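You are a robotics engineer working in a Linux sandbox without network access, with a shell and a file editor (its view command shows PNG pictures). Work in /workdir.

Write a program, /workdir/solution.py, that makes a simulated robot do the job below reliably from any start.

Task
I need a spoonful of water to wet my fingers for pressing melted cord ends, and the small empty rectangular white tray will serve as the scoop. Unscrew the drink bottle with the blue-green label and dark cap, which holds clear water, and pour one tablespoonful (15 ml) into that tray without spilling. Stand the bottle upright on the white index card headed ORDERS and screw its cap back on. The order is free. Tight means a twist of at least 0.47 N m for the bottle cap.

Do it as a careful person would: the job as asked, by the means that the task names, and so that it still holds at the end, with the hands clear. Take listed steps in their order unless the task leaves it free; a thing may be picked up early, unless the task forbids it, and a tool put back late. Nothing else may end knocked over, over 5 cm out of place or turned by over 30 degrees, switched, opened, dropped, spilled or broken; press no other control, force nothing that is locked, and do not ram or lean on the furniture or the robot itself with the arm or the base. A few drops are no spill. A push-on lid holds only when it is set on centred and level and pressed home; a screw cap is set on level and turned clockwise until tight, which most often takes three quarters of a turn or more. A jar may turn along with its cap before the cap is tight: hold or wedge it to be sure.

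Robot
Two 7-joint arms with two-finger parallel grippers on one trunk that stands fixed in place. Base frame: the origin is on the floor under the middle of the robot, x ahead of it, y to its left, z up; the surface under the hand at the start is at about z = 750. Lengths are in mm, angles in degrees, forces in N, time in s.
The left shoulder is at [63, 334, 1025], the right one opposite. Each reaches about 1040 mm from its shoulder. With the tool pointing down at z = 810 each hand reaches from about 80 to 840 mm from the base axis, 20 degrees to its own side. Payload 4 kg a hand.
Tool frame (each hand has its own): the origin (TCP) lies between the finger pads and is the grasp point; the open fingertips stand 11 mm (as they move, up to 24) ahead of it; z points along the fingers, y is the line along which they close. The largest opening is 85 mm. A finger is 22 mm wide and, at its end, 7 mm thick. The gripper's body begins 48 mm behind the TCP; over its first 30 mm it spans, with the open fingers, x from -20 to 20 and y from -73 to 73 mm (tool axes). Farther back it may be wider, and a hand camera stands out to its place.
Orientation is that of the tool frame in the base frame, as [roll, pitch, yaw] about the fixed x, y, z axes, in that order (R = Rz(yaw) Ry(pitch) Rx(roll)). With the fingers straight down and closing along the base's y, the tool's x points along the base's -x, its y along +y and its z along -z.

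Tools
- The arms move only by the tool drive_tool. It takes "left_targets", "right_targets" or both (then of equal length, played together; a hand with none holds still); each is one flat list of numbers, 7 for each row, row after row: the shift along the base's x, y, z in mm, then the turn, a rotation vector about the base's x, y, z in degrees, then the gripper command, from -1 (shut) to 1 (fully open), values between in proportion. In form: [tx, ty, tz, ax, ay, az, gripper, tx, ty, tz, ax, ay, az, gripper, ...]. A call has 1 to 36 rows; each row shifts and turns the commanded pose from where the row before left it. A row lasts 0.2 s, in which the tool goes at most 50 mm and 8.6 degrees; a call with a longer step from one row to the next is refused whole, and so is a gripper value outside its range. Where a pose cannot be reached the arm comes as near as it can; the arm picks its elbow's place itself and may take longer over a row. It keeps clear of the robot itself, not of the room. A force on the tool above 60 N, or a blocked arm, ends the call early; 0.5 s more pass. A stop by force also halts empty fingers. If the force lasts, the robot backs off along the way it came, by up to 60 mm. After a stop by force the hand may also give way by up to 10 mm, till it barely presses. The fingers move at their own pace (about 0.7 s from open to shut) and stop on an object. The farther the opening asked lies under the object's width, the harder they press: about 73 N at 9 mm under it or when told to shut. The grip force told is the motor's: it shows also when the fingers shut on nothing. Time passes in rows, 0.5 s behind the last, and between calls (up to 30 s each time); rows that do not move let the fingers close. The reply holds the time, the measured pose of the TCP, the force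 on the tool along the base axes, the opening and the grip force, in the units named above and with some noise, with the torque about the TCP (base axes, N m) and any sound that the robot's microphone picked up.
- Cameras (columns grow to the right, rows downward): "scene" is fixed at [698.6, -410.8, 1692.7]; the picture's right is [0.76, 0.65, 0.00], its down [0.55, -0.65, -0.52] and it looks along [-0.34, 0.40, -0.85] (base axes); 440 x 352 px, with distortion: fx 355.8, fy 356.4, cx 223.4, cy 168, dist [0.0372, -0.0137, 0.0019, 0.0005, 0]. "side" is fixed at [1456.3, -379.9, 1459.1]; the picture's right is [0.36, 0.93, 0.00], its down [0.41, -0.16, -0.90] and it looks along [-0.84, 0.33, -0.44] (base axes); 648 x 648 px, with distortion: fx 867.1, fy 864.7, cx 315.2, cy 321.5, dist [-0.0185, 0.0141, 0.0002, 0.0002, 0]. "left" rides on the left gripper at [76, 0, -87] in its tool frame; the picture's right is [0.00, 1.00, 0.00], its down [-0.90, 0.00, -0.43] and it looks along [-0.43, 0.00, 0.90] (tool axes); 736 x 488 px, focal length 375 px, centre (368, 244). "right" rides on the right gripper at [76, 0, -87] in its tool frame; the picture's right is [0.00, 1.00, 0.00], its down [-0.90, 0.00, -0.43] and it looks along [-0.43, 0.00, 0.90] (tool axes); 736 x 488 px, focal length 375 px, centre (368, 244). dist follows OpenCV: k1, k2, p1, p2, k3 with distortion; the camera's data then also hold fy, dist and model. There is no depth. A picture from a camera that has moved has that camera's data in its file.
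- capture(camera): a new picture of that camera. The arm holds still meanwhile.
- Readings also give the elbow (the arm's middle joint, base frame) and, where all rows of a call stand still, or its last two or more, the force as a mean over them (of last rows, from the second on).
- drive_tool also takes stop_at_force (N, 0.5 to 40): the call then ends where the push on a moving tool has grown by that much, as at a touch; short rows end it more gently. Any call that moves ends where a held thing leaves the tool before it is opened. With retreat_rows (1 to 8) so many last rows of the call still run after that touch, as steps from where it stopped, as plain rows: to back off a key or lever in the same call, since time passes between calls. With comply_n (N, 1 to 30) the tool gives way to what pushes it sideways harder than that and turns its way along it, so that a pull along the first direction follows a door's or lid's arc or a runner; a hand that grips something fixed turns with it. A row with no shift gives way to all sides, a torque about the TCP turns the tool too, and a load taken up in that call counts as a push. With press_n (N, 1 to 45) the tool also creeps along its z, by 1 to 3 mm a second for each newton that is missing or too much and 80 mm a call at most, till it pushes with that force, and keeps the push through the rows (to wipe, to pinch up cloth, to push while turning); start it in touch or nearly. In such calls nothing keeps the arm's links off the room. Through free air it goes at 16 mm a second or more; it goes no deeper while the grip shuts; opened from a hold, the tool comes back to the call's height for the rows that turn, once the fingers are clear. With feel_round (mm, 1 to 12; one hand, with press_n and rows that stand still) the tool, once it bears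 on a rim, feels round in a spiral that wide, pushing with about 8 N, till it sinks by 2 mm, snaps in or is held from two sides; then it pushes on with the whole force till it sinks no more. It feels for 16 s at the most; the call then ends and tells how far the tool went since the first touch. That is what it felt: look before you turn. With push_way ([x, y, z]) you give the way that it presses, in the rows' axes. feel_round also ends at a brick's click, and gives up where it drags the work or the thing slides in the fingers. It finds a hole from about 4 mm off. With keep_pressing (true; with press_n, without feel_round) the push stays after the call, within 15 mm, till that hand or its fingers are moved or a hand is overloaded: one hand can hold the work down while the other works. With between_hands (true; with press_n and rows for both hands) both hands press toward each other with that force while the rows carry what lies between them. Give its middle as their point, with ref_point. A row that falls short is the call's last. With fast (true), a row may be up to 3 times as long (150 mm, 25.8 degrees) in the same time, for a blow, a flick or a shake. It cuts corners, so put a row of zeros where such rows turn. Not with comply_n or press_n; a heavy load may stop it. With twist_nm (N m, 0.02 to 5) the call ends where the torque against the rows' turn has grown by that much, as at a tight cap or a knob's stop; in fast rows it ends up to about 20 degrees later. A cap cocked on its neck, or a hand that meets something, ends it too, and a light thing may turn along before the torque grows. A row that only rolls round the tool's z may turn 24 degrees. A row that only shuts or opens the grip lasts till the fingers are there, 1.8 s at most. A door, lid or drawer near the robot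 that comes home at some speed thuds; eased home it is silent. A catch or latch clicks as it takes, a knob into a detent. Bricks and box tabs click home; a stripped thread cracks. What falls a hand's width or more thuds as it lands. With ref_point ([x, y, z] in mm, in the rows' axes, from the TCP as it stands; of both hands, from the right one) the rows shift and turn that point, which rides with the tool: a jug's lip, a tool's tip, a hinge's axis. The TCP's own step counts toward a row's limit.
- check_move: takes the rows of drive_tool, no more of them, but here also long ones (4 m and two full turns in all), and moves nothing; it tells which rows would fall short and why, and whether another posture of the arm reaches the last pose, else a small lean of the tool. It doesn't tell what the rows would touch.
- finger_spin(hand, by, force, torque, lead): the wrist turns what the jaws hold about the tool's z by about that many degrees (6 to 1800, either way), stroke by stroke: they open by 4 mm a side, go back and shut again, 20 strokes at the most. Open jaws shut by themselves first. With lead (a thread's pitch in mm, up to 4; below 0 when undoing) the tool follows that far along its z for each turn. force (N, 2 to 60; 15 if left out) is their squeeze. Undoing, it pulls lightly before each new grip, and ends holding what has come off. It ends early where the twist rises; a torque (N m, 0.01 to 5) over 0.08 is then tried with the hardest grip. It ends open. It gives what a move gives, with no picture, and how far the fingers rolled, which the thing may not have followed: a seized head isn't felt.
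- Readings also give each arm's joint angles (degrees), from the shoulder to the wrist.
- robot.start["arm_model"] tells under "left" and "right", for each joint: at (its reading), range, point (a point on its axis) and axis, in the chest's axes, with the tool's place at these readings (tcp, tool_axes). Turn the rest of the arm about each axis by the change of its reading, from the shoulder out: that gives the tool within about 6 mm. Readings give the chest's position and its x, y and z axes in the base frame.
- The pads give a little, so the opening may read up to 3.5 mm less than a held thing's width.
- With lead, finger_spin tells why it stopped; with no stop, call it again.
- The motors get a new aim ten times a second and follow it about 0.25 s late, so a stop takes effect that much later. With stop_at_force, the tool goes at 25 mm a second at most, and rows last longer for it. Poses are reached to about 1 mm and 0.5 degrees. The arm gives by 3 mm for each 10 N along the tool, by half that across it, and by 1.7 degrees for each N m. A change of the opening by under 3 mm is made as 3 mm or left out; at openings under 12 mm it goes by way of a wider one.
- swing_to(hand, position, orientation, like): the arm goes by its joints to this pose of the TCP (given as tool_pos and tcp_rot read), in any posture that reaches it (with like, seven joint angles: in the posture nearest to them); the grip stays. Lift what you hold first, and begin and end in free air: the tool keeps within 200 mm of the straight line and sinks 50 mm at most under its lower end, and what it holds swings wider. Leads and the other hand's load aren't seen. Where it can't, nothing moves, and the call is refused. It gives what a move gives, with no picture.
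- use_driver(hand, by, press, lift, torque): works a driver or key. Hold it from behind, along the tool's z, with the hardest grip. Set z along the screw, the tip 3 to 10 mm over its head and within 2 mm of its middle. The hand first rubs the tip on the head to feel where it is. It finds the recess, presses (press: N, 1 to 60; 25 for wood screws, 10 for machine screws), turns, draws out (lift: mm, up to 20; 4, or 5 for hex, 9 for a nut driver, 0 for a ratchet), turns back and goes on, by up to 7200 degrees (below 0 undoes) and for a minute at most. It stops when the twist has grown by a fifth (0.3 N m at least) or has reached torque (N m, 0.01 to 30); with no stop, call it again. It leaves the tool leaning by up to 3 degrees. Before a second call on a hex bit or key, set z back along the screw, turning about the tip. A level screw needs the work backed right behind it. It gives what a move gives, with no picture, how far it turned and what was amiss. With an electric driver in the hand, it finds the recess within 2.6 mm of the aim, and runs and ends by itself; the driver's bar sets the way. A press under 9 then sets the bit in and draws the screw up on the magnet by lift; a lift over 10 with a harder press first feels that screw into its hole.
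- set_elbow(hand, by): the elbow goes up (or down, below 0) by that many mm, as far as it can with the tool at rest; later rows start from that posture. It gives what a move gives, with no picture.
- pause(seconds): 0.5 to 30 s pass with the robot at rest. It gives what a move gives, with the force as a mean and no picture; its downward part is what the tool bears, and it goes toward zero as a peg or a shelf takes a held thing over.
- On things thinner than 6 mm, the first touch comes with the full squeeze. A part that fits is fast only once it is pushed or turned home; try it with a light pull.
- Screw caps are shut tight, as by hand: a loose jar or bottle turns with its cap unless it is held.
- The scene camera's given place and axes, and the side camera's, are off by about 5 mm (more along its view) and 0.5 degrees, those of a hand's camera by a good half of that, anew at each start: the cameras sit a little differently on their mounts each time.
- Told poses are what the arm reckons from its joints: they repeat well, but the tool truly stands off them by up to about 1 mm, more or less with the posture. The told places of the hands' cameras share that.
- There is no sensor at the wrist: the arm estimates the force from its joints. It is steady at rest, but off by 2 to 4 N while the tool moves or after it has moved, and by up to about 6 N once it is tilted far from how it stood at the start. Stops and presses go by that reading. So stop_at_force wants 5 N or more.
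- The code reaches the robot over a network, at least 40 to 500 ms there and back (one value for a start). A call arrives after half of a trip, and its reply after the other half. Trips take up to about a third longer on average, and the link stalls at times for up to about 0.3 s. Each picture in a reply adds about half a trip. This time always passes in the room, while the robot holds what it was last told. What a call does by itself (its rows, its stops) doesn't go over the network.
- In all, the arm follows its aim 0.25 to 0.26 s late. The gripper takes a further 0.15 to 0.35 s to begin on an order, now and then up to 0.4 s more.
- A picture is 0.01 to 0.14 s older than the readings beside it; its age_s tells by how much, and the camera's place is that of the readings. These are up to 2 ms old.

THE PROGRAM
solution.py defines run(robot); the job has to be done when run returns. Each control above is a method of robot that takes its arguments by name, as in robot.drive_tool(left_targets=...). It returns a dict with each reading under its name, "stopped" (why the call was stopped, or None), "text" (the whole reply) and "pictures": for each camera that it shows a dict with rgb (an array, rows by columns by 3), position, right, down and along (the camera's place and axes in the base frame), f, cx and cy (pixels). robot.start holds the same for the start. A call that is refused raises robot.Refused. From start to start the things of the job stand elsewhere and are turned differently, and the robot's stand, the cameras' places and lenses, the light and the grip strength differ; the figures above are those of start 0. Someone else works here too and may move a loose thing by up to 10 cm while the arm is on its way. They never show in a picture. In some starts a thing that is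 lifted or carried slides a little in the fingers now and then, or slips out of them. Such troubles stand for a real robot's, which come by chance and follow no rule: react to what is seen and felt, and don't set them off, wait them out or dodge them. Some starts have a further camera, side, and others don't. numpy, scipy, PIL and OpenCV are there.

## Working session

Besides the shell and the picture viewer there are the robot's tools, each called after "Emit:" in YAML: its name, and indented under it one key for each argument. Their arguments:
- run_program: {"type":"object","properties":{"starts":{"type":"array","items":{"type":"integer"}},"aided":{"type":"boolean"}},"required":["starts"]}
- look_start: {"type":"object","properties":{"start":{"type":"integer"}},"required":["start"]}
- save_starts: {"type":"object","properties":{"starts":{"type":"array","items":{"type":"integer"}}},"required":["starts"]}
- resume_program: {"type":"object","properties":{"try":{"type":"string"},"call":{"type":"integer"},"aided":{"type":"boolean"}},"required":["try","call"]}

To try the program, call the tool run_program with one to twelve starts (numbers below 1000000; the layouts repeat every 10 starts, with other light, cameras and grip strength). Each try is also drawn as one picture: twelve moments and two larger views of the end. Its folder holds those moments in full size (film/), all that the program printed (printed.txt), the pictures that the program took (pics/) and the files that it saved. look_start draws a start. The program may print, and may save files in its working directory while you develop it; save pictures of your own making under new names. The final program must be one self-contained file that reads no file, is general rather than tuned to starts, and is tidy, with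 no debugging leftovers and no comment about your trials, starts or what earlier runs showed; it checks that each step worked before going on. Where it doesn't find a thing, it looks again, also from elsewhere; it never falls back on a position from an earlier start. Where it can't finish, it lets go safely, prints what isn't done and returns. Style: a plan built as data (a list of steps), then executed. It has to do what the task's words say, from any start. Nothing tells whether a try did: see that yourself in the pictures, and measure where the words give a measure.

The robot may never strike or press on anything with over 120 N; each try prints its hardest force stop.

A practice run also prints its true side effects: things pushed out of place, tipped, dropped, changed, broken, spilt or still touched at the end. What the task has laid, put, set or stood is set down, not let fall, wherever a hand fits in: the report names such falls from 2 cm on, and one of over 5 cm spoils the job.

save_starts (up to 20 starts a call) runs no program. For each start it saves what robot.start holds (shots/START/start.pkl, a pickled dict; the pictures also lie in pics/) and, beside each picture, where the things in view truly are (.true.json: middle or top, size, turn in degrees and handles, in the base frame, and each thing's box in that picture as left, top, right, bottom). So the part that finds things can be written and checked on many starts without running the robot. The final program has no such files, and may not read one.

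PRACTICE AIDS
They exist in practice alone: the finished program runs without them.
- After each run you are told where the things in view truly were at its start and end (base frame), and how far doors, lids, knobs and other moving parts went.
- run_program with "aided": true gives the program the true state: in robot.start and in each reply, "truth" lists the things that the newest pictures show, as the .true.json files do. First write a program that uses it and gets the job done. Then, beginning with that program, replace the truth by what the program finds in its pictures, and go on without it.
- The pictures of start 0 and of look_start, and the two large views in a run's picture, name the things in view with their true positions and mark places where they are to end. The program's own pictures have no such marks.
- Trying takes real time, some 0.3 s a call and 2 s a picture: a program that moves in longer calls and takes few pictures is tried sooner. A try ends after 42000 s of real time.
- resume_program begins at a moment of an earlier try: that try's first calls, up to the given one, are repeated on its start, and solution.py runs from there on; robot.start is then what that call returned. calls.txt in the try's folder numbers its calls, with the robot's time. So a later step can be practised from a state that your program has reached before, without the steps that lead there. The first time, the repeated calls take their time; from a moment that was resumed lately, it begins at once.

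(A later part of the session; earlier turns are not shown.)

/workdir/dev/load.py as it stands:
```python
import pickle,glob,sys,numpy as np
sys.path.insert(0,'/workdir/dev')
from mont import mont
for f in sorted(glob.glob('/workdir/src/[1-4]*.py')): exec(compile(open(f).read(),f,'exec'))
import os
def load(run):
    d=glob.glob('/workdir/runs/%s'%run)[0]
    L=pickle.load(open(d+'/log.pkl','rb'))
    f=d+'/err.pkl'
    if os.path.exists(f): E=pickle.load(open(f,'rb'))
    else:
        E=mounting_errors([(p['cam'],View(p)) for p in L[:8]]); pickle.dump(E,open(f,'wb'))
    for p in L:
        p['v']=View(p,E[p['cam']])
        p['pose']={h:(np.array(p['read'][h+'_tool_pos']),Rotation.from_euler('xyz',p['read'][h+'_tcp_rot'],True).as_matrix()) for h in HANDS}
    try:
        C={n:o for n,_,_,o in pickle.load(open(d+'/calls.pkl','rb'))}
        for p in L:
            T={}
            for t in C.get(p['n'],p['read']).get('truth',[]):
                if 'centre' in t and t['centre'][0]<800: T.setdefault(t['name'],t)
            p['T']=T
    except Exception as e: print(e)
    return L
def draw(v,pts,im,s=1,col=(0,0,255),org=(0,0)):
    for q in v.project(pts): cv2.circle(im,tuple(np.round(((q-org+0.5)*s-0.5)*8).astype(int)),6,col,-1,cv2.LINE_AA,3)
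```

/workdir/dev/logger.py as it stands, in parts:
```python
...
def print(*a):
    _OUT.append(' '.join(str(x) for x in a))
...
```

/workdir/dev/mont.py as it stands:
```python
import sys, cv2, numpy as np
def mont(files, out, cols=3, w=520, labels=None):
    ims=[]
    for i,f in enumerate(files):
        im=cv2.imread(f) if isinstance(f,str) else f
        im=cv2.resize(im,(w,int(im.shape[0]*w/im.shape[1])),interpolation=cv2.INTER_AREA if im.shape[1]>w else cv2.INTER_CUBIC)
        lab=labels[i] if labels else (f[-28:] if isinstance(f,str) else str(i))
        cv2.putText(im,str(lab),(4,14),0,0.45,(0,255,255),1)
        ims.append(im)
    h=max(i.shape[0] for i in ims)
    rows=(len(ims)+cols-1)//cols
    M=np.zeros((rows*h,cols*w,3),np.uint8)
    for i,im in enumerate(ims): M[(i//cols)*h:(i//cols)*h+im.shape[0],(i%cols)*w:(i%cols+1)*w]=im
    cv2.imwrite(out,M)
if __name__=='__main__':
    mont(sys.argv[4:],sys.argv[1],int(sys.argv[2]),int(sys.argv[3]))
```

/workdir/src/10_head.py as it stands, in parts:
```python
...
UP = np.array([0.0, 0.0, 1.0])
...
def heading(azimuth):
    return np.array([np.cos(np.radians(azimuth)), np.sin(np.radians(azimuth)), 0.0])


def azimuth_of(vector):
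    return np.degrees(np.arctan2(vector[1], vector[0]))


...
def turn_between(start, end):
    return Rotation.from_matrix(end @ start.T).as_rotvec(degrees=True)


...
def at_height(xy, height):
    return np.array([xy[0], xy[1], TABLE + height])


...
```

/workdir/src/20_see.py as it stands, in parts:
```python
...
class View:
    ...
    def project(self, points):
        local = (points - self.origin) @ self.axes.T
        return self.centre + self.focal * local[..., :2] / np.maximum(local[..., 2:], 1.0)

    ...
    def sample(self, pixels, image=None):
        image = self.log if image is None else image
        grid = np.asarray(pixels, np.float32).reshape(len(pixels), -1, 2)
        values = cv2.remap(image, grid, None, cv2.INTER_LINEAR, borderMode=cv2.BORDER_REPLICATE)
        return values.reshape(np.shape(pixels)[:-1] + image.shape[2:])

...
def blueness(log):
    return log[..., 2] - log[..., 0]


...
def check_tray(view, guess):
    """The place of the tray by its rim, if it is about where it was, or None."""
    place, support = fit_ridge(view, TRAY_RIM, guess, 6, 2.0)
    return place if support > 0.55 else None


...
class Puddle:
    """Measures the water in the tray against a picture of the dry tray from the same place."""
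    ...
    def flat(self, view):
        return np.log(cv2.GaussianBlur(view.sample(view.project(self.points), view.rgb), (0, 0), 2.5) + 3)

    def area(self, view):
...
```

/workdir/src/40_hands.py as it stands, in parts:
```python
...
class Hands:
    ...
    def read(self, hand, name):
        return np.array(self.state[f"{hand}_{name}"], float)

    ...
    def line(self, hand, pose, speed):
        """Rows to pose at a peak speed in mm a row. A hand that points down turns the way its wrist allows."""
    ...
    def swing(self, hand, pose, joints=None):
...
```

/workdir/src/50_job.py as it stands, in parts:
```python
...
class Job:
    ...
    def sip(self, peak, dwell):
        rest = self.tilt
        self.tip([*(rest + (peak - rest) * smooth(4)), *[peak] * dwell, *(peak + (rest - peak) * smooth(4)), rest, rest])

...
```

Emit:
run_program:
  starts: [40,41,43,45,46]
  aided: true

```text
start 40: the program ran to its end; ended at 157 s after 63 calls; force stops 0; side effects: blue drink is still touched; blue drink/cap is still touched; picture: runs/008_start40/film.png
truly, at the start (base frame, mm): sports drink bottle middle [522.0, -91.0, 852.0], turned 133.0 degrees; bead tray middle [499.0, -247.0, 759.0], turned -153.0 degrees; index card middle [421.0, 361.0, 751.0], turned -162.0 degrees; bottle cap middle [522.0, -91.0, 950.0], turned 133.0 degrees; shaker lid middle [676.0, 186.0, 831.0], turned -52.0 degrees; pepper dial middle [676.0, 186.0, 830.0], turned to 90.0 degrees (shut 0.0, open 90.0); shaker lid middle [706.0, 148.0, 831.0], turned -70.0 degrees; salt dial middle [707.0, 148.0, 830.0], turned to 0.0 degrees (shut 0.0, open 90.0); pepper shaker middle [676.0, 186.0, 791.0], turned -52.0 degrees; paracord middle [630.0, 103.0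, 753.0]; salt shaker middle [706.0, 148.0, 791.0], turned -70.0 degrees
truly, at the end (base frame, mm): sports drink bottle middle [521.0, -93.0, 852.0], turned 132.0 degrees; bead tray middle [499.0, -247.0, 759.0], turned -153.0 degrees; index card middle [421.0, 361.0, 751.0], turned -162.0 degrees; bottle cap middle [438.0, -133.0, 1028.0], turned -164.0 degrees; paracord middle [630.0, 103.0, 753.0]; left sunglasses arm middle [746.0, -23.0, 773.0], turned to -0.0 degrees (shut 0.0, open 82.0); right sunglasses arm middle [761.0, -144.0, 773.0], turned to 0.0 degrees (shut 0.0, open 90.0); gas lever middle [748.0, -271.0, 758.0], slid to -0.0 (shut 0.0, open 3.0); beaded sleeve middle [725.0, -301.0, 758.0], turned 130.0 degrees; lighter middle [729.0, -297.0, 758.0], turned 130.0 degrees; shaker lid middle [706.0, 148.0, 831.0], turned -70.0 degrees; salt dial middle [707.0, 148.0, 830.0], turned to 0.0 degrees (shut 0.0, open 90.0); spark wheel middle [755.0, -272.0, 758.0], turned to 0.0 degrees (shut 0.0, open 360.0); salt shaker middle [706.0, 148.0, 791.0], turned -70.0 degrees; sunglasses middle [820.0, -74.0, 771.0], turned -82.0 degrees; paracord middle [653.0, -365.0, 753.0]
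truly, parts that move: pepper dial turns from 0 (shut) to 90 (open) degrees: 90 at the start, 90 to 90 on the way, 90 at the end; salt dial turns from 0 (shut) to 90 (open) degrees: 0 at the start, 0 to 0 on the way, 0 at the end; right sunglasses arm turns from 0 (shut) to 90 (open) degrees: 0 at the start, 0 to 0 on the way, 0 at the end; left sunglasses arm turns from 0 (shut) to 82 (open) degrees: -0 at the start, -0 to -0 on the way, -0 at the end; spark wheel turns from 0 (shut) to 360 (open) degrees: 0 at the start, 0 to 0 on the way, 0 at the end; gas lever slides from 0 (shut) to 3 (open) mm: -0 at the start, -0 to -0 on the way, -0 at the end

start 41: the program ran to its end; ended at 153 s after 65 calls; force stops 0; side effects: blue drink is still touched; blue drink/cap is still touched; picture: runs/008_start41/film.png
truly, at the start (base frame, mm): sports drink bottle middle [520.0, 50.0, 852.0], turned -57.0 degrees; bead tray middle [332.0, -115.0, 759.0], turned 159.0 degrees; index card middle [452.0, 343.0, 751.0], turned -115.0 degrees; bottle cap middle [520.0, 50.0, 950.0], turned -57.0 degrees; shaker lid middle [677.0, 135.0, 831.0], turned -52.0 degrees; pepper dial middle [676.0, 136.0, 830.0], turned to 90.0 degrees (shut 0.0, open 90.0); paracord middle [630.0, 53.0, 753.0]; shaker lid middle [706.0, 98.0, 831.0], turned -70.0 degrees; salt dial middle [707.0, 98.0, 830.0], turned to 0.0 degrees (shut 0.0, open 90.0)
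truly, at the end (base frame, mm): sports drink bottle middle [519.0, 48.0, 852.0], turned -58.0 degrees; bead tray middle [332.0, -115.0, 759.0], turned 159.0 degrees; index card middle [452.0, 343.0, 751.0], turned -115.0 degrees; bottle cap middle [383.0, -43.0, 1031.0], turned 8.0 degrees; paracord middle [630.0, 53.0, 753.0]; pepper dial middle [676.0, 136.0, 830.0], turned to 90.0 degrees (shut 0.0, open 90.0); shaker lid middle [677.0, 135.0, 831.0], turned -52.0 degrees; pepper shaker middle [677.0, 135.0, 791.0], turned -52.0 degrees; shaker lid middle [706.0, 98.0, 831.0], turned -70.0 degrees; salt dial middle [707.0, 98.0, 830.0], turned to 0.0 degrees (shut 0.0, open 90.0); salt shaker middle [706.0, 98.0, 791.0], turned -70.0 degrees; left sunglasses arm middle [746.0, -74.0, 773.0], turned to -0.0 degrees (shut 0.0, open 82.0); right sunglasses arm middle [761.0, -194.0, 773.0], turned to 0.0 degrees (shut 0.0, open 90.0); sunglasses middle [820.0, -124.0, 771.0], turned -82.0 degrees; paracord offcut middle [566.0, 426.0, 752.0]; empty blister pack middle [883.0, 123.0, 766.0], turned 159.0 degrees
truly, parts that move: pepper dial turns from 0 (shut) to 90 (open) degrees: 90 at the start, 90 to 90 on the way, 90 at the end; salt dial turns from 0 (shut) to 90 (open) degrees: 0 at the start, 0 to 0 on the way, 0 at the end; left sunglasses arm turns from 0 (shut) to 82 (open) degrees: -0 at the start, -0 to -0 on the way, -0 at the end; right sunglasses arm turns from 0 (shut) to 90 (open) degrees: 0 at the start, 0 to 0 on the way, 0 at the end; spark wheel turns from 0 (shut) to 360 (open) degrees: 0 at the start, 0 to 0 on the way, 0 at the end

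start 43: the program ran to its end; ended at 166 s after 65 calls; force stops 0; side effects: blue drink is still touched; blue drink/cap is still touched; picture: runs/008_start43/film.png
truly, at the start (base frame, mm): sports drink bottle middle [490.0, -19.0, 852.0], turned 40.0 degrees; bead tray middle [295.0, -270.0, 759.0], turned 64.0 degrees; index card middle [370.0, 280.0, 751.0], turned -89.0 degrees; bottle cap middle [490.0, -19.0, 950.0], turned 40.0 degrees; shaker lid middle [627.0, 185.0, 831.0], turned -52.0 degrees; pepper dial middle [626.0, 186.0, 830.0], turned to 90.0 degrees (shut 0.0, open 90.0); shaker lid middle [656.0, 148.0, 831.0], turned -70.0 degrees; salt dial middle [657.0, 148.0, 830.0], turned to 0.0 degrees (shut 0.0, open 90.0); pepper shaker middle [627.0, 185.0, 791.0], turned -52.0 degrees; paracord middle [580.0, 103.0, 753.0]; salt shaker middle [656.0, 148.0, 791.0], turned -70.0 degrees; right sunglasses arm middle [711.0, -144.0, 773.0], turned to 0.0 degrees (shut 0.0, open 90.0); paracord middle [603.0, -365.0, 753.0]; beaded sleeve middle [674.0, -301.0, 758.0], turned 130.0 degrees; lighter middle [679.0, -297.0, 758.0], turned 130.0 degrees
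truly, at the end (base frame, mm): sports drink bottle middle [489.0, -23.0, 852.0], turned 44.0 degrees; bead tray middle [295.0, -270.0, 759.0], turned 64.0 degrees; index card middle [370.0, 280.0, 751.0], turned -89.0 degrees; bottle cap middle [325.0, -141.0, 1033.0], turned 118.0 degrees; paracord middle [580.0, 103.0, 753.0]; left sunglasses arm middle [696.0, -24.0, 773.0], turned to -0.0 degrees (shut 0.0, open 82.0); shaker lid middle [656.0, 148.0, 831.0], turned -70.0 degrees; salt dial middle [657.0, 148.0, 830.0], turned to 0.0 degrees (shut 0.0, open 90.0); salt shaker middle [656.0, 148.0, 791.0], turned -70.0 degrees; shaker lid middle [627.0, 185.0, 831.0], turned -52.0 degrees; pepper dial middle [626.0, 186.0, 830.0], turned to 90.0 degrees (shut 0.0, open 90.0); pepper shaker middle [627.0, 185.0, 791.0], turned -52.0 degrees; right sunglasses arm middle [711.0, -144.0, 773.0], turned to 0.0 degrees (shut 0.0, open 90.0); sunglasses middle [770.0, -74.0, 771.0], turned -82.0 degrees; gas lever middle [698.0, -271.0, 758.0], slid to -0.0 (shut 0.0, open 3.0); spark wheel middle [705.0, -272.0, 758.0], turned to 0.0 degrees (shut 0.0, open 360.0)
truly, parts that move: pepper dial turns from 0 (shut) to 90 (open) degrees: 90 at the start, 90 to 90 on the way, 90 at the end; salt dial turns from 0 (shut) to 90 (open) degrees: 0 at the start, 0 to 0 on the way, 0 at the end; right sunglasses arm turns from 0 (shut) to 90 (open) degrees: 0 at the start, 0 to 0 on the way, 0 at the end; left sunglasses arm turns from 0 (shut) to 82 (open) degrees: -0 at the start, -0 to -0 on the way, -0 at the end; gas lever slides from 0 (shut) to 3 (open) mm: -0 at the start, -0 to -0 on the way, -0 at the end; spark wheel turns from 0 (shut) to 360 (open) degrees: 0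 at the start, 0 to 0 on the way, 0 at the end

start 45: the program ran to its end; ended at 166 s after 62 calls; force stops 0; side effects: blue drink is still touched; blue drink/cap is still touched; picture: runs/008_start45/film.png
truly, at the start (base frame, mm): sports drink bottle middle [511.0, -101.0, 852.0], turned -177.0 degrees; bead tray middle [468.0, -304.0, 759.0], turned -167.0 degrees; index card middle [420.0, 321.0, 751.0], turned 84.0 degrees; bottle cap middle [511.0, -101.0, 950.0], turned -177.0 degrees; shaker lid middle [627.0, 135.0, 831.0], turned -52.0 degrees; pepper dial middle [626.0, 136.0, 830.0], turned to 90.0 degrees (shut 0.0, open 90.0); shaker lid middle [656.0, 98.0, 831.0], turned -70.0 degrees; salt dial middle [657.0, 98.0, 830.0], turned to 0.0 degrees (shut 0.0, open 90.0); paracord middle [603.0, -415.0, 753.0]; pepper shaker middle [627.0, 135.0, 791.0], turned -52.0 degrees; beaded sleeve middle [674.0, -351.0, 758.0], turned 130.0 degrees; lighter middle [679.0, -347.0, 758.0], turned 130.0 degrees; salt shaker middle [656.0, 98.0, 791.0], turned -70.0 degrees; spark wheel middle [705.0, -322.0, 758.0], turned to 0.0 degrees (shut 0.0, open 360.0); paracord middle [580.0, 53.0, 753.0]; paracord offcut middle [521.0, -556.0, 752.0]
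truly, at the end (base frame, mm): sports drink bottle middle [510.0, -102.0, 852.0], turned -175.0 degrees; bead tray middle [468.0, -304.0, 759.0], turned -167.0 degrees; index card middle [420.0, 321.0, 751.0], turned 84.0 degrees; bottle cap middle [423.0, -153.0, 1029.0], turned -111.0 degrees; paracord middle [580.0, 53.0, 753.0]; left sunglasses arm middle [696.0, -74.0, 773.0], turned to -0.0 degrees (shut 0.0, open 82.0); right sunglasses arm middle [711.0, -194.0, 773.0], turned to 0.0 degrees (shut 0.0, open 90.0); shaker lid middle [656.0, 98.0, 831.0], turned -70.0 degrees; salt dial middle [657.0, 98.0, 830.0], turned to 0.0 degrees (shut 0.0, open 90.0); salt shaker middle [656.0, 98.0, 791.0], turned -70.0 degrees; shaker lid middle [627.0, 135.0, 831.0], turned -52.0 degrees; pepper dial middle [626.0, 136.0, 830.0], turned to 90.0 degrees (shut 0.0, open 90.0); pepper shaker middle [627.0, 135.0, 791.0], turned -52.0 degrees; sunglasses middle [770.0, -124.0, 771.0], turned -82.0 degrees; lighter middle [679.0, -347.0, 758.0], turned 130.0 degrees; beaded sleeve middle [674.0, -351.0, 758.0], turned 130.0 degrees
truly, parts that move: pepper dial turns from 0 (shut) to 90 (open) degrees: 90 at the start, 90 to 90 on the way, 90 at the end; salt dial turns from 0 (shut) to 90 (open) degrees: 0 at the start, 0 to 0 on the way, 0 at the end; spark wheel turns from 0 (shut) to 360 (open) degrees: 0 at the start, 0 to 0 on the way, 0 at the end; right sunglasses arm turns from 0 (shut) to 90 (open) degrees: 0 at the start, 0 to 0 on the way, 0 at the end; left sunglasses arm turns from 0 (shut) to 82 (open) degrees: -0 at the start, -0 to -0 on the way, -0 at the end; gas lever slides from 0 (shut) to 3 (open) mm: -0 at the start, -0 to -0 on the way, -0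 at the end

start 46: the program ran to its end; ended at 415 s after 188 calls; force stops 0; side effects: bead tray tipped; spilled 13 ml or g; bead tray was pushed out of place; bead tray is still touched; something was spilt; picture: runs/008_start46/film.png
truly, at the start (base frame, mm): sports drink bottle middle [496.0, 129.0, 852.0], turned 72.0 degrees; bead tray middle [282.0, -16.0, 759.0], turned 3.0 degrees; index card middle [310.0, 253.0, 751.0], turned -27.0 degrees; bottle cap middle [496.0, 129.0, 950.0], turned 72.0 degrees; paracord offcut middle [516.0, 476.0, 752.0]; shaker lid middle [627.0, 185.0, 831.0], turned -52.0 degrees; pepper dial middle [626.0, 186.0, 830.0], turned to 90.0 degrees (shut 0.0, open 90.0); green plunger middle [645.0, 612.0, 756.0], slid to -0.0 (shut 0.0, open 4.0); cord lock middle [655.0, 608.0, 756.0], turned -115.0 degrees; pepper shaker middle [627.0, 185.0, 791.0], turned -52.0 degrees; shaker lid middle [656.0, 148.0, 831.0], turned -70.0 degrees; salt dial middle [657.0, 148.0, 830.0], turned to 0.0 degrees (shut 0.0, open 90.0)
truly, at the end (base frame, mm): sports drink bottle middle [309.0, 253.0, 854.0], turned 80.0 degrees; bead tray middle [375.0, -11.0, 864.0], turned -177.0 degrees; index card middle [310.0, 253.0, 751.0], turned -27.0 degrees; bottle cap middle [309.0, 253.0, 952.0], turned -12.0 degrees; paracord middle [580.0, 103.0, 753.0]; shaker lid middle [627.0, 185.0, 831.0], turned -52.0 degrees; pepper dial middle [626.0, 186.0, 830.0], turned to 90.0 degrees (shut 0.0, open 90.0); shaker lid middle [656.0, 148.0, 831.0], turned -70.0 degrees; salt dial middle [657.0, 148.0, 830.0], turned to 0.0 degrees (shut 0.0, open 90.0); pepper shaker middle [627.0, 185.0, 791.0], turned -52.0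 degrees; salt shaker middle [656.0, 148.0, 791.0], turned -70.0 degrees; left sunglasses arm middle [696.0, -24.0, 773.0], turned to -0.0 degrees (shut 0.0, open 82.0); paracord offcut middle [516.0, 476.0, 752.0]
truly, parts that move: pepper dial turns from 0 (shut) to 90 (open) degrees: 90 at the start, 90 to 90 on the way, 90 at the end; green plunger slides from 0 (shut) to 4 (open) mm: -0 at the start, -0 to -0 on the way, -0 at the end; salt dial turns from 0 (shut) to 90 (open) degrees: 0 at the start, 0 to 0 on the way, 0 at the end; right sunglasses arm turns from 0 (shut) to 90 (open) degrees: 0 at the start, 0 to 0 on the way, 0 at the end; left sunglasses arm turns from 0 (shut) to 82 (open) degrees: -0 at the start, -0 to -0 on the way, -0 at the end
```

```bash
cd /workdir; for s in 40 41 43 45; do echo == $s; grep -v '^sip' runs/008_start$s/out.txt | grep -E 'Not done|spin|squeeze' | head -4| cut -c1-200; done; cat runs/008_start46/out.txt | cut -c1-150; ls -la --time-style=full-iso runs/008*/out.txt | cut -c30-
```

```text
== 40
squeeze t=99 -> True | bottle [521.3 -92.5] L 64.9/36 R 85.3/0
spin -720 it has come off its thread and is still held | -380.0 strokes: 3 z 220.39999999999998
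Not done: pour a tablespoonful into the tray: the tray is no longer to be seen
Not done: screw the cap on tight: the bottle's neck is no longer to be seen
== 41
squeeze t=94 -> True | bottle [519.3  48.8] L 66.1/30 R 85.3/0
spin -720 it has come off its thread and is still held | -360.0 strokes: 3 z 219.10000000000002
Not done: pour a tablespoonful into the tray: the tray is no longer to be seen
Not done: screw the cap on tight: the bottle's neck is no longer to be seen
== 43
squeeze t=104 -> True | bottle [489.5 -20.1] L 64.1/47 R 85.1/0
spin -720 it has come off its thread and is still held | -370.0 strokes: 3 z 220.60000000000002
Not done: pour a tablespoonful into the tray: the tray is no longer to be seen
Not done: screw the cap on tight: the bottle's neck is no longer to be seen
== 45
squeeze t=101 -> True | bottle [ 509.7 -100.8] L 64.4/24 R 85.2/0
spin -720 it has come off its thread and is still held | -380.0 strokes: 3 z 220.0
Not done: pour a tablespoonful into the tray: the tray is no longer to be seen
Not done: screw the cap on tight: the bottle's neck is no longer to be seen
survey t=48 ->  | bottle [494.7 128.4] L 85.0/0 R 85.0/0
close_in t=92 -> True | bottle [495.1 128.5] L 85.0/0 R 85.0/0
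squeeze t=96 -> True | bottle [495.1 128.5] L 65.5/40 R 85.0/0
take_bottle t=96 ->  | bottle [493.2 127. ] L 65.5/40 R 85.0/0
bring_within_reach t=96 ->  | bottle [493.2 127. ] L 65.5/40 R 85.0/0
reach_for_cap t=102 -> True | bottle [493.8 127.2] L 65.5/40 R 62.3/0
spin -720 it has come off its thread and is still held | -350.0 strokes: 3 z 220.20000000000005
unscrew t=132 ->  | bottle [493.8 127.2] L 65.5/40 R 40.2/74
watch_tray t=152 ->  | bottle [493.8 127.2] L 65.5/39 R 40.2/74
DWELL 2 perml 450.0
sip t 166 peak 85.00 rest 82.50 area 0
sip t 171 peak 85.60 rest 83.10 area 0
sip t 176 peak 86.20 rest 83.70 area 0
sip t 181 peak 86.80 rest 84.30 area 0
sip t 186 peak 87.40 rest 84.90 area 0
sip t 192 peak 88.00 rest 85.50 area 0
sip t 197 peak 88.60 rest 86.10 area 0
sip t 202 peak 89.20 rest 86.70 area 0
sip t 207 peak 89.80 rest 87.30 area 262
sip t 211 peak 90.10 rest 87.30 area 282
sip t 215 peak 90.40 rest 87.30 area 755
sip t 218 peak 90.70 rest 87.30 area 1524
sip t 222 peak 91.00 rest 87.30 area 2797
sip t 226 peak 91.00 rest 87.30 area 3363
sip t 230 peak 91.30 rest 87.30 area 4299
sip t 233 peak 91.30 rest 87.30 area 5041
sip t 237 peak 91.60 rest 87.30 area 6419
pour_spoonful t=237 ->  | bottle [493.8 127.2] L 65.5/39 R 40.2/74
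squeeze t=257 -> True | bottle [493.8 127.2] L 65.5/40 R 40.2/74
stand_bottle t=257 ->  | bottle [493.8 127.2] L 65.5/40 R 40.2/74
set_cap_on t=278 -> True | bottle [490.1 126.6] L 65.5/41 R 40.2/74
reach_for_cap t=289 -> True | bottle [491.2 126.8] L 65.5/41 R 61.9/0
spin 900 the twist at the wrist rose to the torque asked for | 245.0 strokes: 4 z 208.89999999999998
screw_on t=322 ->  | bottle [491.2 126.8] L 65.5/40 R 62.3/0
reach_for_cap t=366 -> True | bottle [493.7 127.2] L 62.3/0 R 62.3/0
carry t=377 ->  | bottle [308.3 250.9] L 40.2/30 R 62.3/0
carry_to_card t=383 ->  | bottle [307.8 252. ] L 62.3/0 R 62.3/0
clear_hands t=387 ->  | bottle [307.8 252. ] L 62.3/0 R 62.3/0
dump None
_dump t=415 ->  | bottle [307.8 252. ] L 62.3/0 R 2.8/68
 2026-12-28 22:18:50.918248760 +0000 runs/008_start40/out.txt
 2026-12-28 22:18:40.056199680 +0000 runs/008_start41/out.txt
 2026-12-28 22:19:13.419415804 +0000 runs/008_start43/out.txt
 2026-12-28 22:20:03.416067194 +0000 runs/008_start45/out.txt
 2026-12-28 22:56:34.240210262 +0000 runs/008_start46/out.txt
```

```bash
cd /workdir && cat > dev/calls.py <<'E'
import pickle,sys,glob,numpy as np
d=glob.glob('/workdir/runs/%s'%sys.argv[1])[0]
C=pickle.load(open(d+'/calls.pkl','rb')); a,b=int(sys.argv[2]),int(sys.argv[3])
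for n,name,k,o in C:
    if not a<=n<=b: continue
    h='left' if 'left_targets' in k or k.get('hand')=='left' or k.get('camera')=='left' else 'right'
    s='%d %s %s'%(n,name[:7],h[0])
    if h+'_targets' in k:
        r=np.reshape(k[h+'_targets'],(-1,7)); s+=' rows %d sum %s'%(len(r),r[:,:6].sum(0).round().astype(int))
    if h+'_tool_pos' in o: s+=' t%.0f %s %s w%.1f/%.0f F%s'%(o['t'],np.round(o[h+'_tool_pos'],1),np.round(o[h+'_tcp_rot']).astype(int),o[h+'_width'],o[h+'_gripper_force'],np.round(o[h+'_wrist_force']).astype(int))
    if len(sys.argv)>4 and h+'_joint angles' in o: s+=' q%s'%np.round(o[h+'_joint angles']).astype(int)
    if o.get('stopped'): s+=' STOP '+o['stopped']
    extra=[l for l in o['text'].split('\n') if not l.startswith(('t:','left','right','chest','stopped','truth'))and l.strip()]
    if name!='capture' and extra: s+=' | '+' / '.join(extra)[:260]
    print(s)
E
python3 dev/calls.py 008_start41 52 66 q; python3 dev/calls.py 008_start40 52 57 q
```

```text
52 drive_t r rows 28 sum [-245 -205   82  -18  -15  130] t137 [ 441.6  -15.2 1050.3] [-172   -3  -94] w40.3/54 F[0 0 0] q[  10   62 -109   75   74  117  175]
53 drive_t r rows 28 sum [-270  -87   42  -18  -15  129] t138 [ 436.3  -17.3 1049.8] [-172   -3  -92] w40.3/55 F[0 1 0] q[   9   62 -110   77   74  117  176]
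54 drive_t r rows 27 sum [-129 -258   42  -18  -15  128] t139 [ 430.4  -22.7 1048.5] [-171   -3  -90] w40.3/54 F[0 0 1] q[   8   62 -111   80   74  117  175]
55 drive_t r rows 27 sum [-293 -247   44  -19  -14  125] t140 [ 425.1  -26.3 1048.2] [-171   -3  -89] w40.3/54 F[0 0 1] q[   8   62 -112   81   73  117  176]
56 drive_t r rows 27 sum [ 35  25   4 -19 -15 125] t142 [ 422.4  -26.5 1046.8] [-170   -3  -88] w40.3/55 F[-1  0  0] q[   8   63 -112   82   74  118  175]
57 drive_t r rows 27 sum [ -4  -9  85 -19 -14 124] t143 [ 417.6  -27.2 1046.1] [-170   -3  -86] w40.3/54 F[-1  0  0] q[   8   63 -113   84   74  117  176]
58 drive_t r rows 26 sum [-33 107  46 -20 -15 122] t144 [ 414.7  -25.7 1045. ] [-169   -3  -85] w40.3/54 F[-1  0  0] q[   8   63 -114   85   74  117  175]
59 drive_t r rows 26 sum [110 -65  47 -20 -14 121] t146 [ 413.8  -26.1 1045. ] [-169   -3  -84] w40.3/54 F[-1 -1  1] q[   8   63 -114   86   74  117  176]
60 drive_t r rows 26 sum [-60 -62  47 -20 -14 120] t147 [ 410.   -27.2 1043.2] [-168   -3  -83] w40.3/54 F[0 0 1] q[   8   63 -114   87   74  117  176]
61 drive_t r rows 26 sum [-165 -158    9  -20  -13  118] t148 [ 403.1  -31.4 1042.3] [-168   -3  -81] w40.3/54 F[ 0 -1  0] q[   7   64 -115   90   74  117  176]
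62 drive_t r rows 25 sum [-200 -187   90  -21  -14  116] t150 [ 396.6  -34.9 1042.1] [-167   -3  -80] w40.3/54 F[-1  0  0] q[   7   63 -116   92   74  117  176]
63 drive_t r rows 25 sum [-225  -68   50  -21  -13  114] t151 [ 387.9  -36.8 1041.8] [-167   -4  -78] w40.3/54 F[-1  0  0] q[   7   63 -117   93   73  118  175]
64 drive_t r rows 24 sum [ -81 -239   50  -21  -13  112] t152 [ 386.8  -37.7 1041.8] [-167   -4  -77] w40.3/55 F[ 0 -1  0] q[   7   63 -117   94   73  118  175]
65 drive_t r rows 24 sum [-250 -232   50  -21  -13  111] t153 [ 380.2  -42.6 1041.6] [-166   -4  -76] w40.3/54 F[0 0 0] q[   7   63 -118   96   72  117  176]
52 drive_t r rows 24 sum [ -78 -248   44  -20   -9  111] t142 [ 479.5 -129.9 1048.1] [-174   -2 -103] w40.3/55 F[1 1 0] q[  -8   63 -113   81   71  118  175]
53 drive_t r rows 24 sum [-224 -163   44  -20   -9  111] t143 [ 473.4 -131.8 1047.2] [-173   -2 -101] w40.3/54 F[ 1  0 -1] q[  -8   63 -114   83   71  117  176]
54 drive_t r rows 27 sum [-20   3   5 -20 -13 126] t145 [ 469.5 -131.8 1045.3] [-172   -2 -100] w40.3/55 F[0 1 0] q[  -8   64 -115   85   71  117  175]
55 drive_t r rows 27 sum [-64 -21  87 -20 -12 124] t147 [ 464.6 -131.  1044.8] [-172   -2  -98] w40.3/55 F[1 0 0] q[  -8   64 -115   87   71  117  175]
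56 drive_t r rows 26 sum [-68  97  47 -21 -12 122] t148 [ 458.4 -128.  1043.9] [-171   -2  -96] w40.3/54 F[1 0 0] q[  -8   64 -116   88   71  117  175]
57 drive_t r rows 26 sum [  39 -102   48  -21  -12  120] t150 [ 456.3 -129.  1042.6] [-170   -2  -95] w40.3/55 F[ 1  1 -1] q[  -8   64 -116   90   71  117  176]
```

```bash
cd /workdir && python3 - <<'E'
exec(open('/workdir/dev/load.py').read())
L=load('008_start46')
S=[p for p in L if p['cam']=='right' and p['tag'].startswith('sip')]
S=S[-10:]+[p for p in L if p['tag'] in('final','dumped')]
t=S[0]['T']['bead tray']; t=np.array([*t['centre'][:2],t['yaw']])
ims=[]
for p in S:
    v=p['v']; c=v.project(at_height(t,5)) if p['tag']!='dumped' else np.array([368,244]); o=np.clip(c-(130,130),0,None).astype(int)
    ims.append(p['rgb'][o[1]:o[1]+260,o[0]:o[0]+260,::-1].copy() if p['tag']!='dumped' else p['rgb'][:,124:612,::-1].copy())
mont(ims,'tmp/m.png',4,480,[p['tag'] for p in S])
E
```

```text
(no output)
```

View /workdir/tmp/m.png

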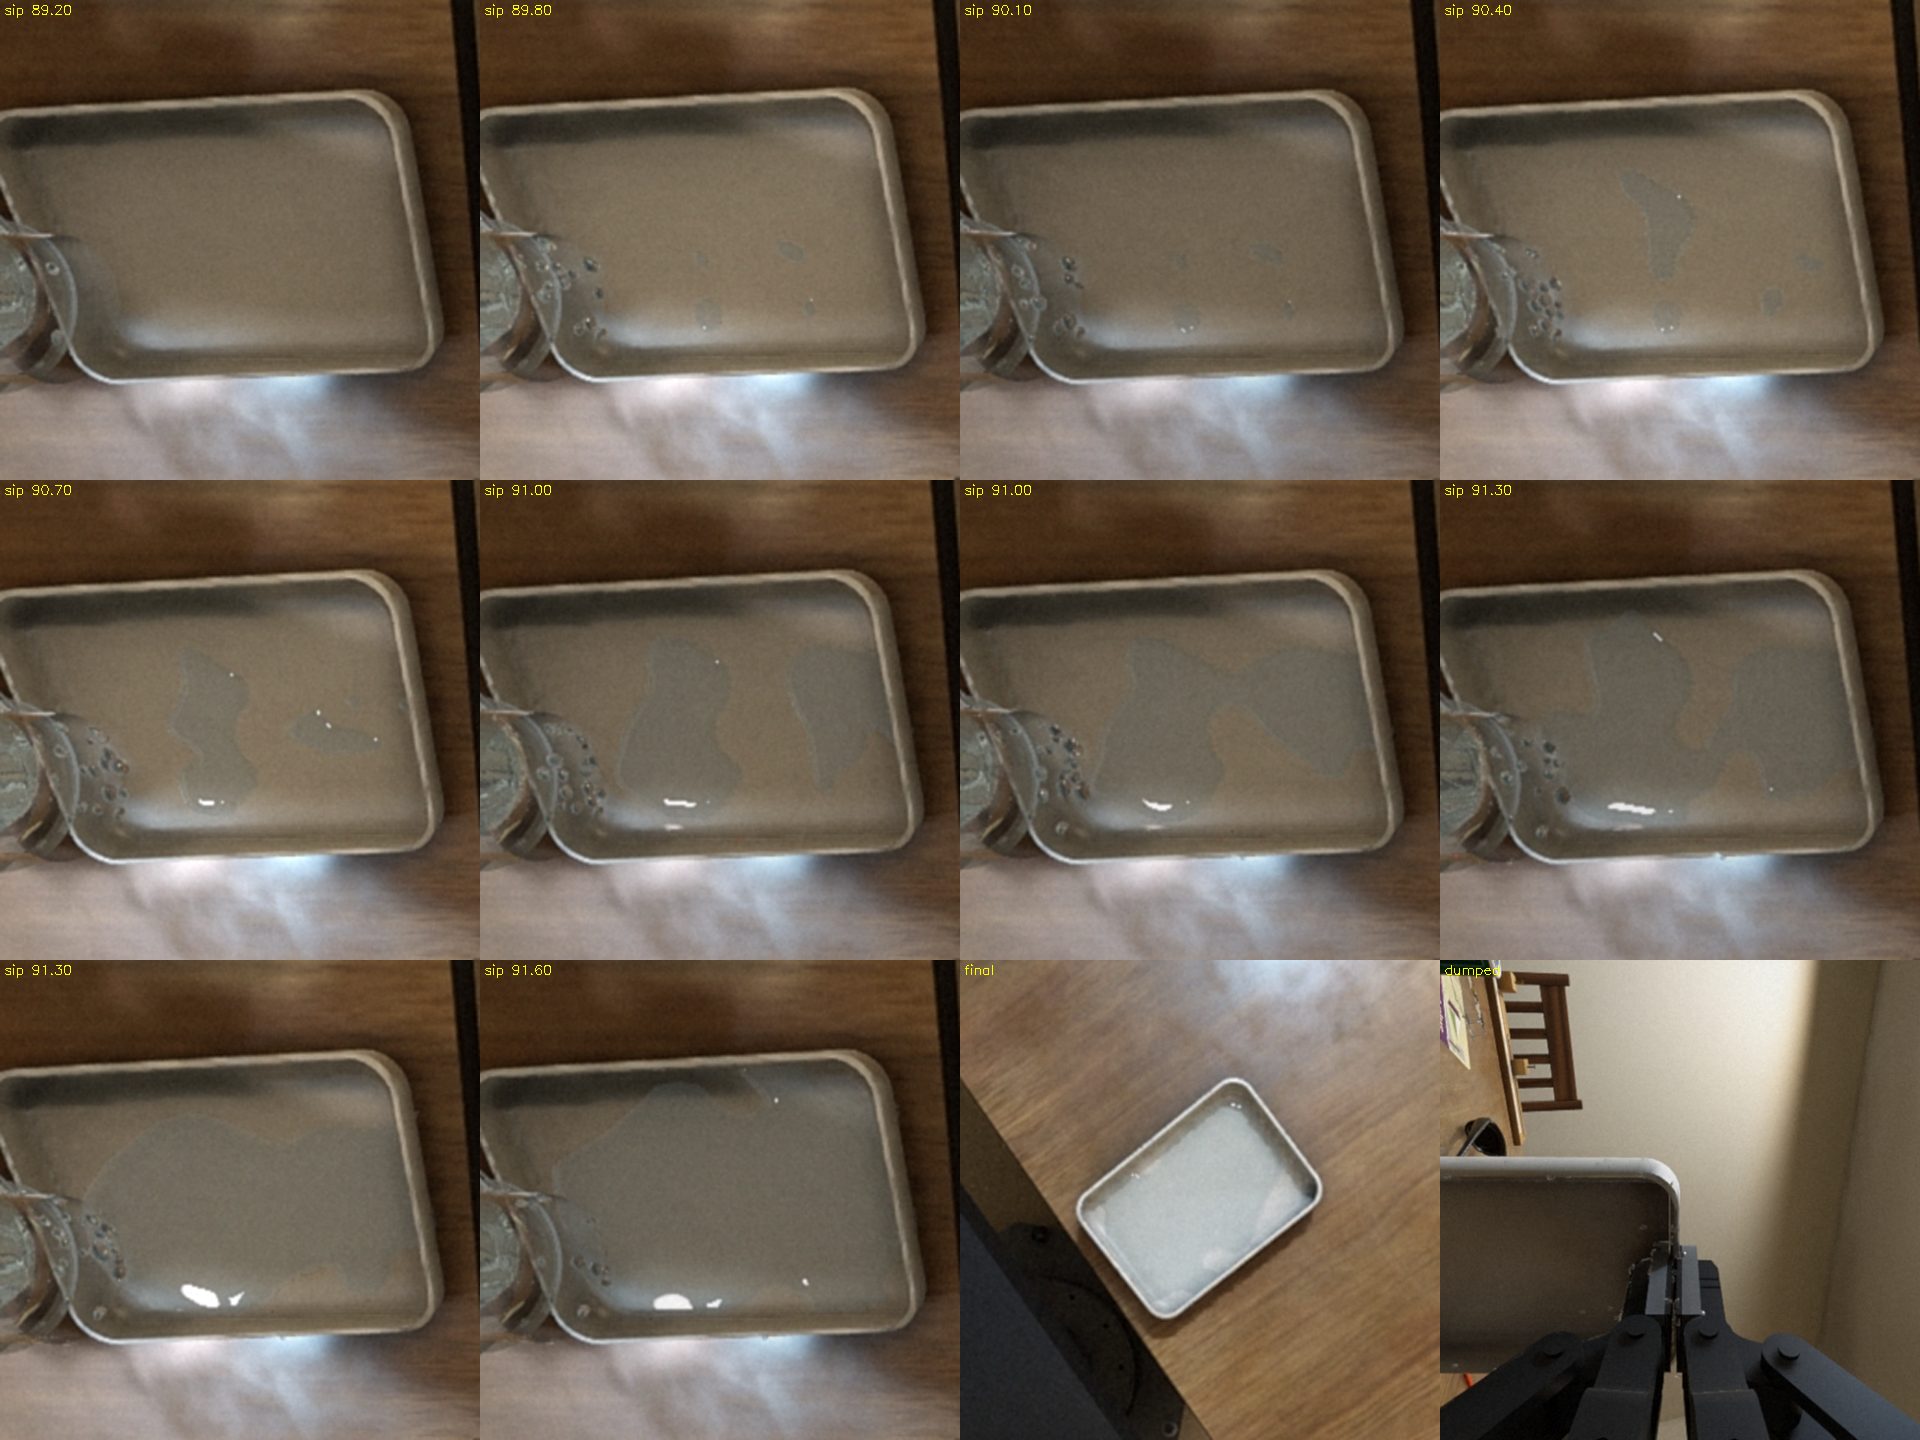

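```bash
cd /workdir && cat > dev/pud.py <<'E'
exec(open('/workdir/dev/load.py').read())
def series(run):
    L=load(run)
    S=[p for p in L if p['cam']=='right' and p['tag'].startswith('sip')]
    rest=[p['pose']['left'][1] for p in S]
    same=[np.linalg.norm(turn_between(r,rest[-1]))<0.4 for r in rest]
    k=len(S)-1
    while k>0 and same[k-1]: k-=1
    S=S[k:]
    t=S[0]['T']['bead tray']; t=check_tray(S[0]['v'],np.array([*t['centre'][:2],t['yaw']],float))
    return L,S,t
E
python3 - <<'E'
exec(open('/workdir/dev/pud.py').read())
L,S,t=series('008_start46')
P=Puddle(t,S[0]['v']); ims=[];lab=[]
for p in S[1:]:
    ch=P.flat(p['v'])-P.dry; light=P.dry.mean(-1)
    ch-=np.median(ch[P.around&(light>np.median(light[P.around]))],axis=0)
    b=blueness(ch); wet=ndimage.binary_erosion((b>0.03)&P.floor,np.ones((9,9)))
    dry=ndimage.binary_erosion((b<0.03)&P.floor,np.ones((9,9)))
    print(p['tag'],'wet',np.median(ch[wet],axis=0).round(3) if wet.any() else '', 'dry',np.median(ch[dry],axis=0).round(3) if dry.any() else '','sum',(np.clip(b,-0.1,0.25)[P.floor].sum()*0.25).round(), 'area',P.area(p['v']))
    ims.append(cv2.applyColorMap(np.clip((b[40:-40,40:-40].T+0.05)/0.25*255,0,255).astype(np.uint8),cv2.COLORMAP_TURBO)); lab.append(p['tag'])
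mont(ims,'tmp/m.png',5,380,lab)
E
```

```text
sip 89.80 wet [-0.075 -0.027  0.023] dry [0.    0.001 0.001] sum 50.0 area 262.75
sip 90.10 wet [-0.059 -0.017  0.035] dry [-0.004 -0.004 -0.005] sum 50.0 area 285.0
sip 90.40 wet [-0.072 -0.014  0.045] dry [-0.001  0.     0.001] sum 115.0 area 753.0
sip 90.70 wet [-0.08  -0.019  0.04 ] dry [-0.002 -0.002 -0.   ] sum 201.0 area 1523.0
sip 91.00 wet [-0.076 -0.016  0.045] dry [-0.004 -0.004 -0.004] sum 346.0 area 2798.75
sip 91.00 wet [-0.077 -0.016  0.044] dry [-0.003 -0.003 -0.004] sum 413.0 area 3357.75
sip 91.30 wet [-0.077 -0.015  0.044] dry [-0.01  -0.011 -0.013] sum 537.0 area 4304.0
sip 91.30 wet [-0.076 -0.015  0.046] dry [0.006 0.007 0.008] sum 637.0 area 5045.25
sip 91.60 wet [-0.079 -0.019  0.04 ] dry [-0.003 -0.003 -0.004] sum 783.0 area 6430.0
```

View /workdir/tmp/m.png

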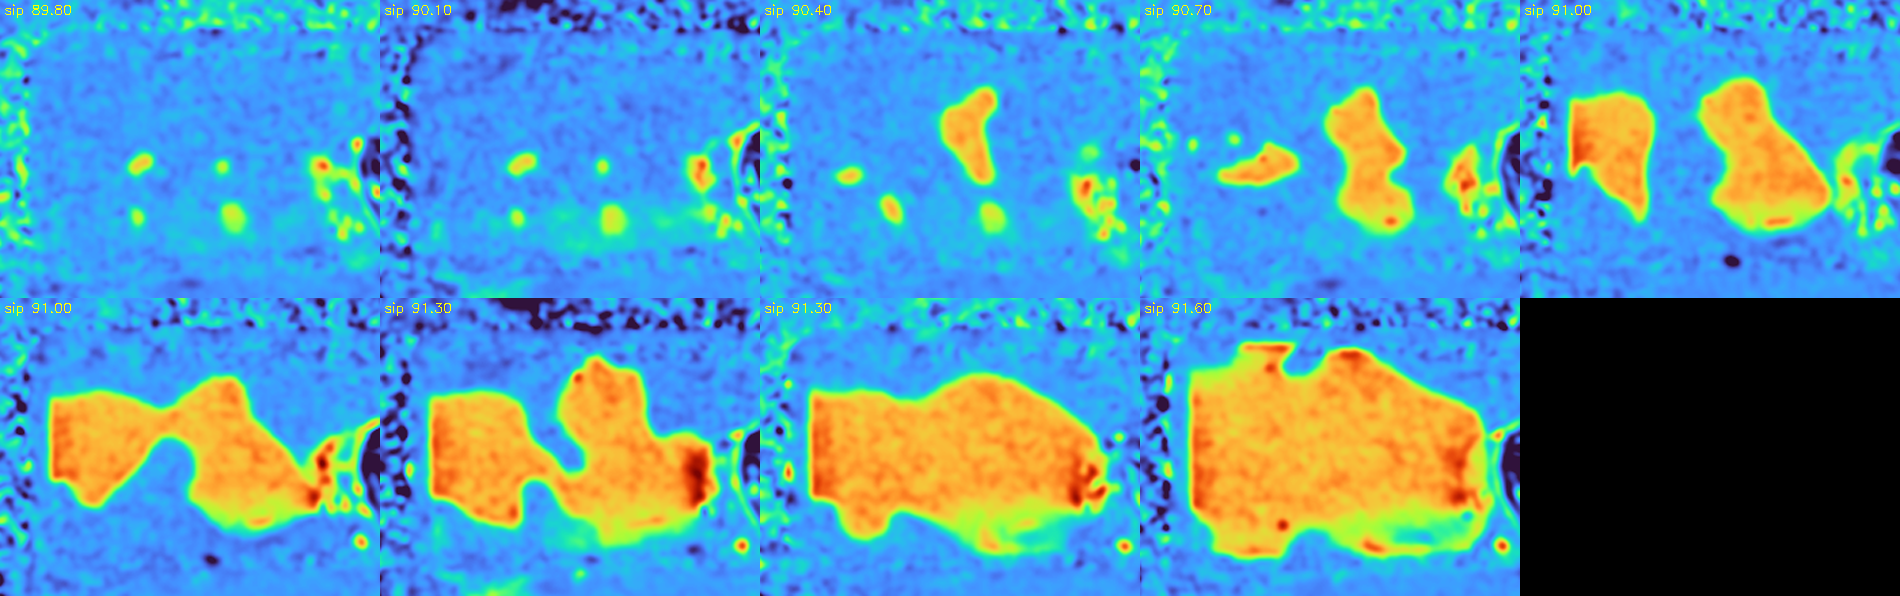

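```bash
cd /workdir
python3 - <<'E'
exec(open('/workdir/dev/load.py').read())
ims=[];lab=[]
def strip(p):
    v=p['v']; b=p['T']['sports drink bottle']['centre'][:2]
    w=v.origin-at_height(b,0); az=azimuth_of(w)
    u=np.arange(-40,40,0.2); z=np.arange(75,5,-0.2)
    r=np.sqrt(np.clip(35**2-u**2,0,None))
    pts=at_height(b,0)+u[None,:,None]*heading(az+90)+r[None,:,None]*heading(az)+z[:,None,None]*UP
    im=np.clip(v.sample(v.project(pts),v.rgb)*1.3,0,255).astype(np.uint8)[:,:,::-1].copy()
    for h in range(10,75,10): cv2.line(im,(0,int((75-h)*5)),(14,int((75-h)*5)),(0,255,255)); cv2.putText(im,str(h),(16,int((75-h)*5)+4),0,0.4,(0,255,255))
    return im
for s in (40,41,43,45,46):
    L=load('008_start%d'%s); S=[p for p in L if p['tag']=='level0']
    ims.append(strip(S[0])); lab.append('%d'%s)
S=[p for p in L if p['tag']=='level1']; ims.append(strip(S[-1])); lab.append('46 after')
S=[p for p in L if p['tag'].startswith('level')]
for p in (S[0],S[-1],S[1],S[-2]): 
    c=p['v'].project(at_height(p['T']['sports drink bottle']['centre'][:2],40)).astype(int); ims.append(p['rgb'][c[1]-70:c[1]+70,c[0]-80:c[0]+80,::-1].copy()); lab.append(p['tag'])
mont(ims,'tmp/m.png',5,384,lab)
E
```

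```text
(no output)
```

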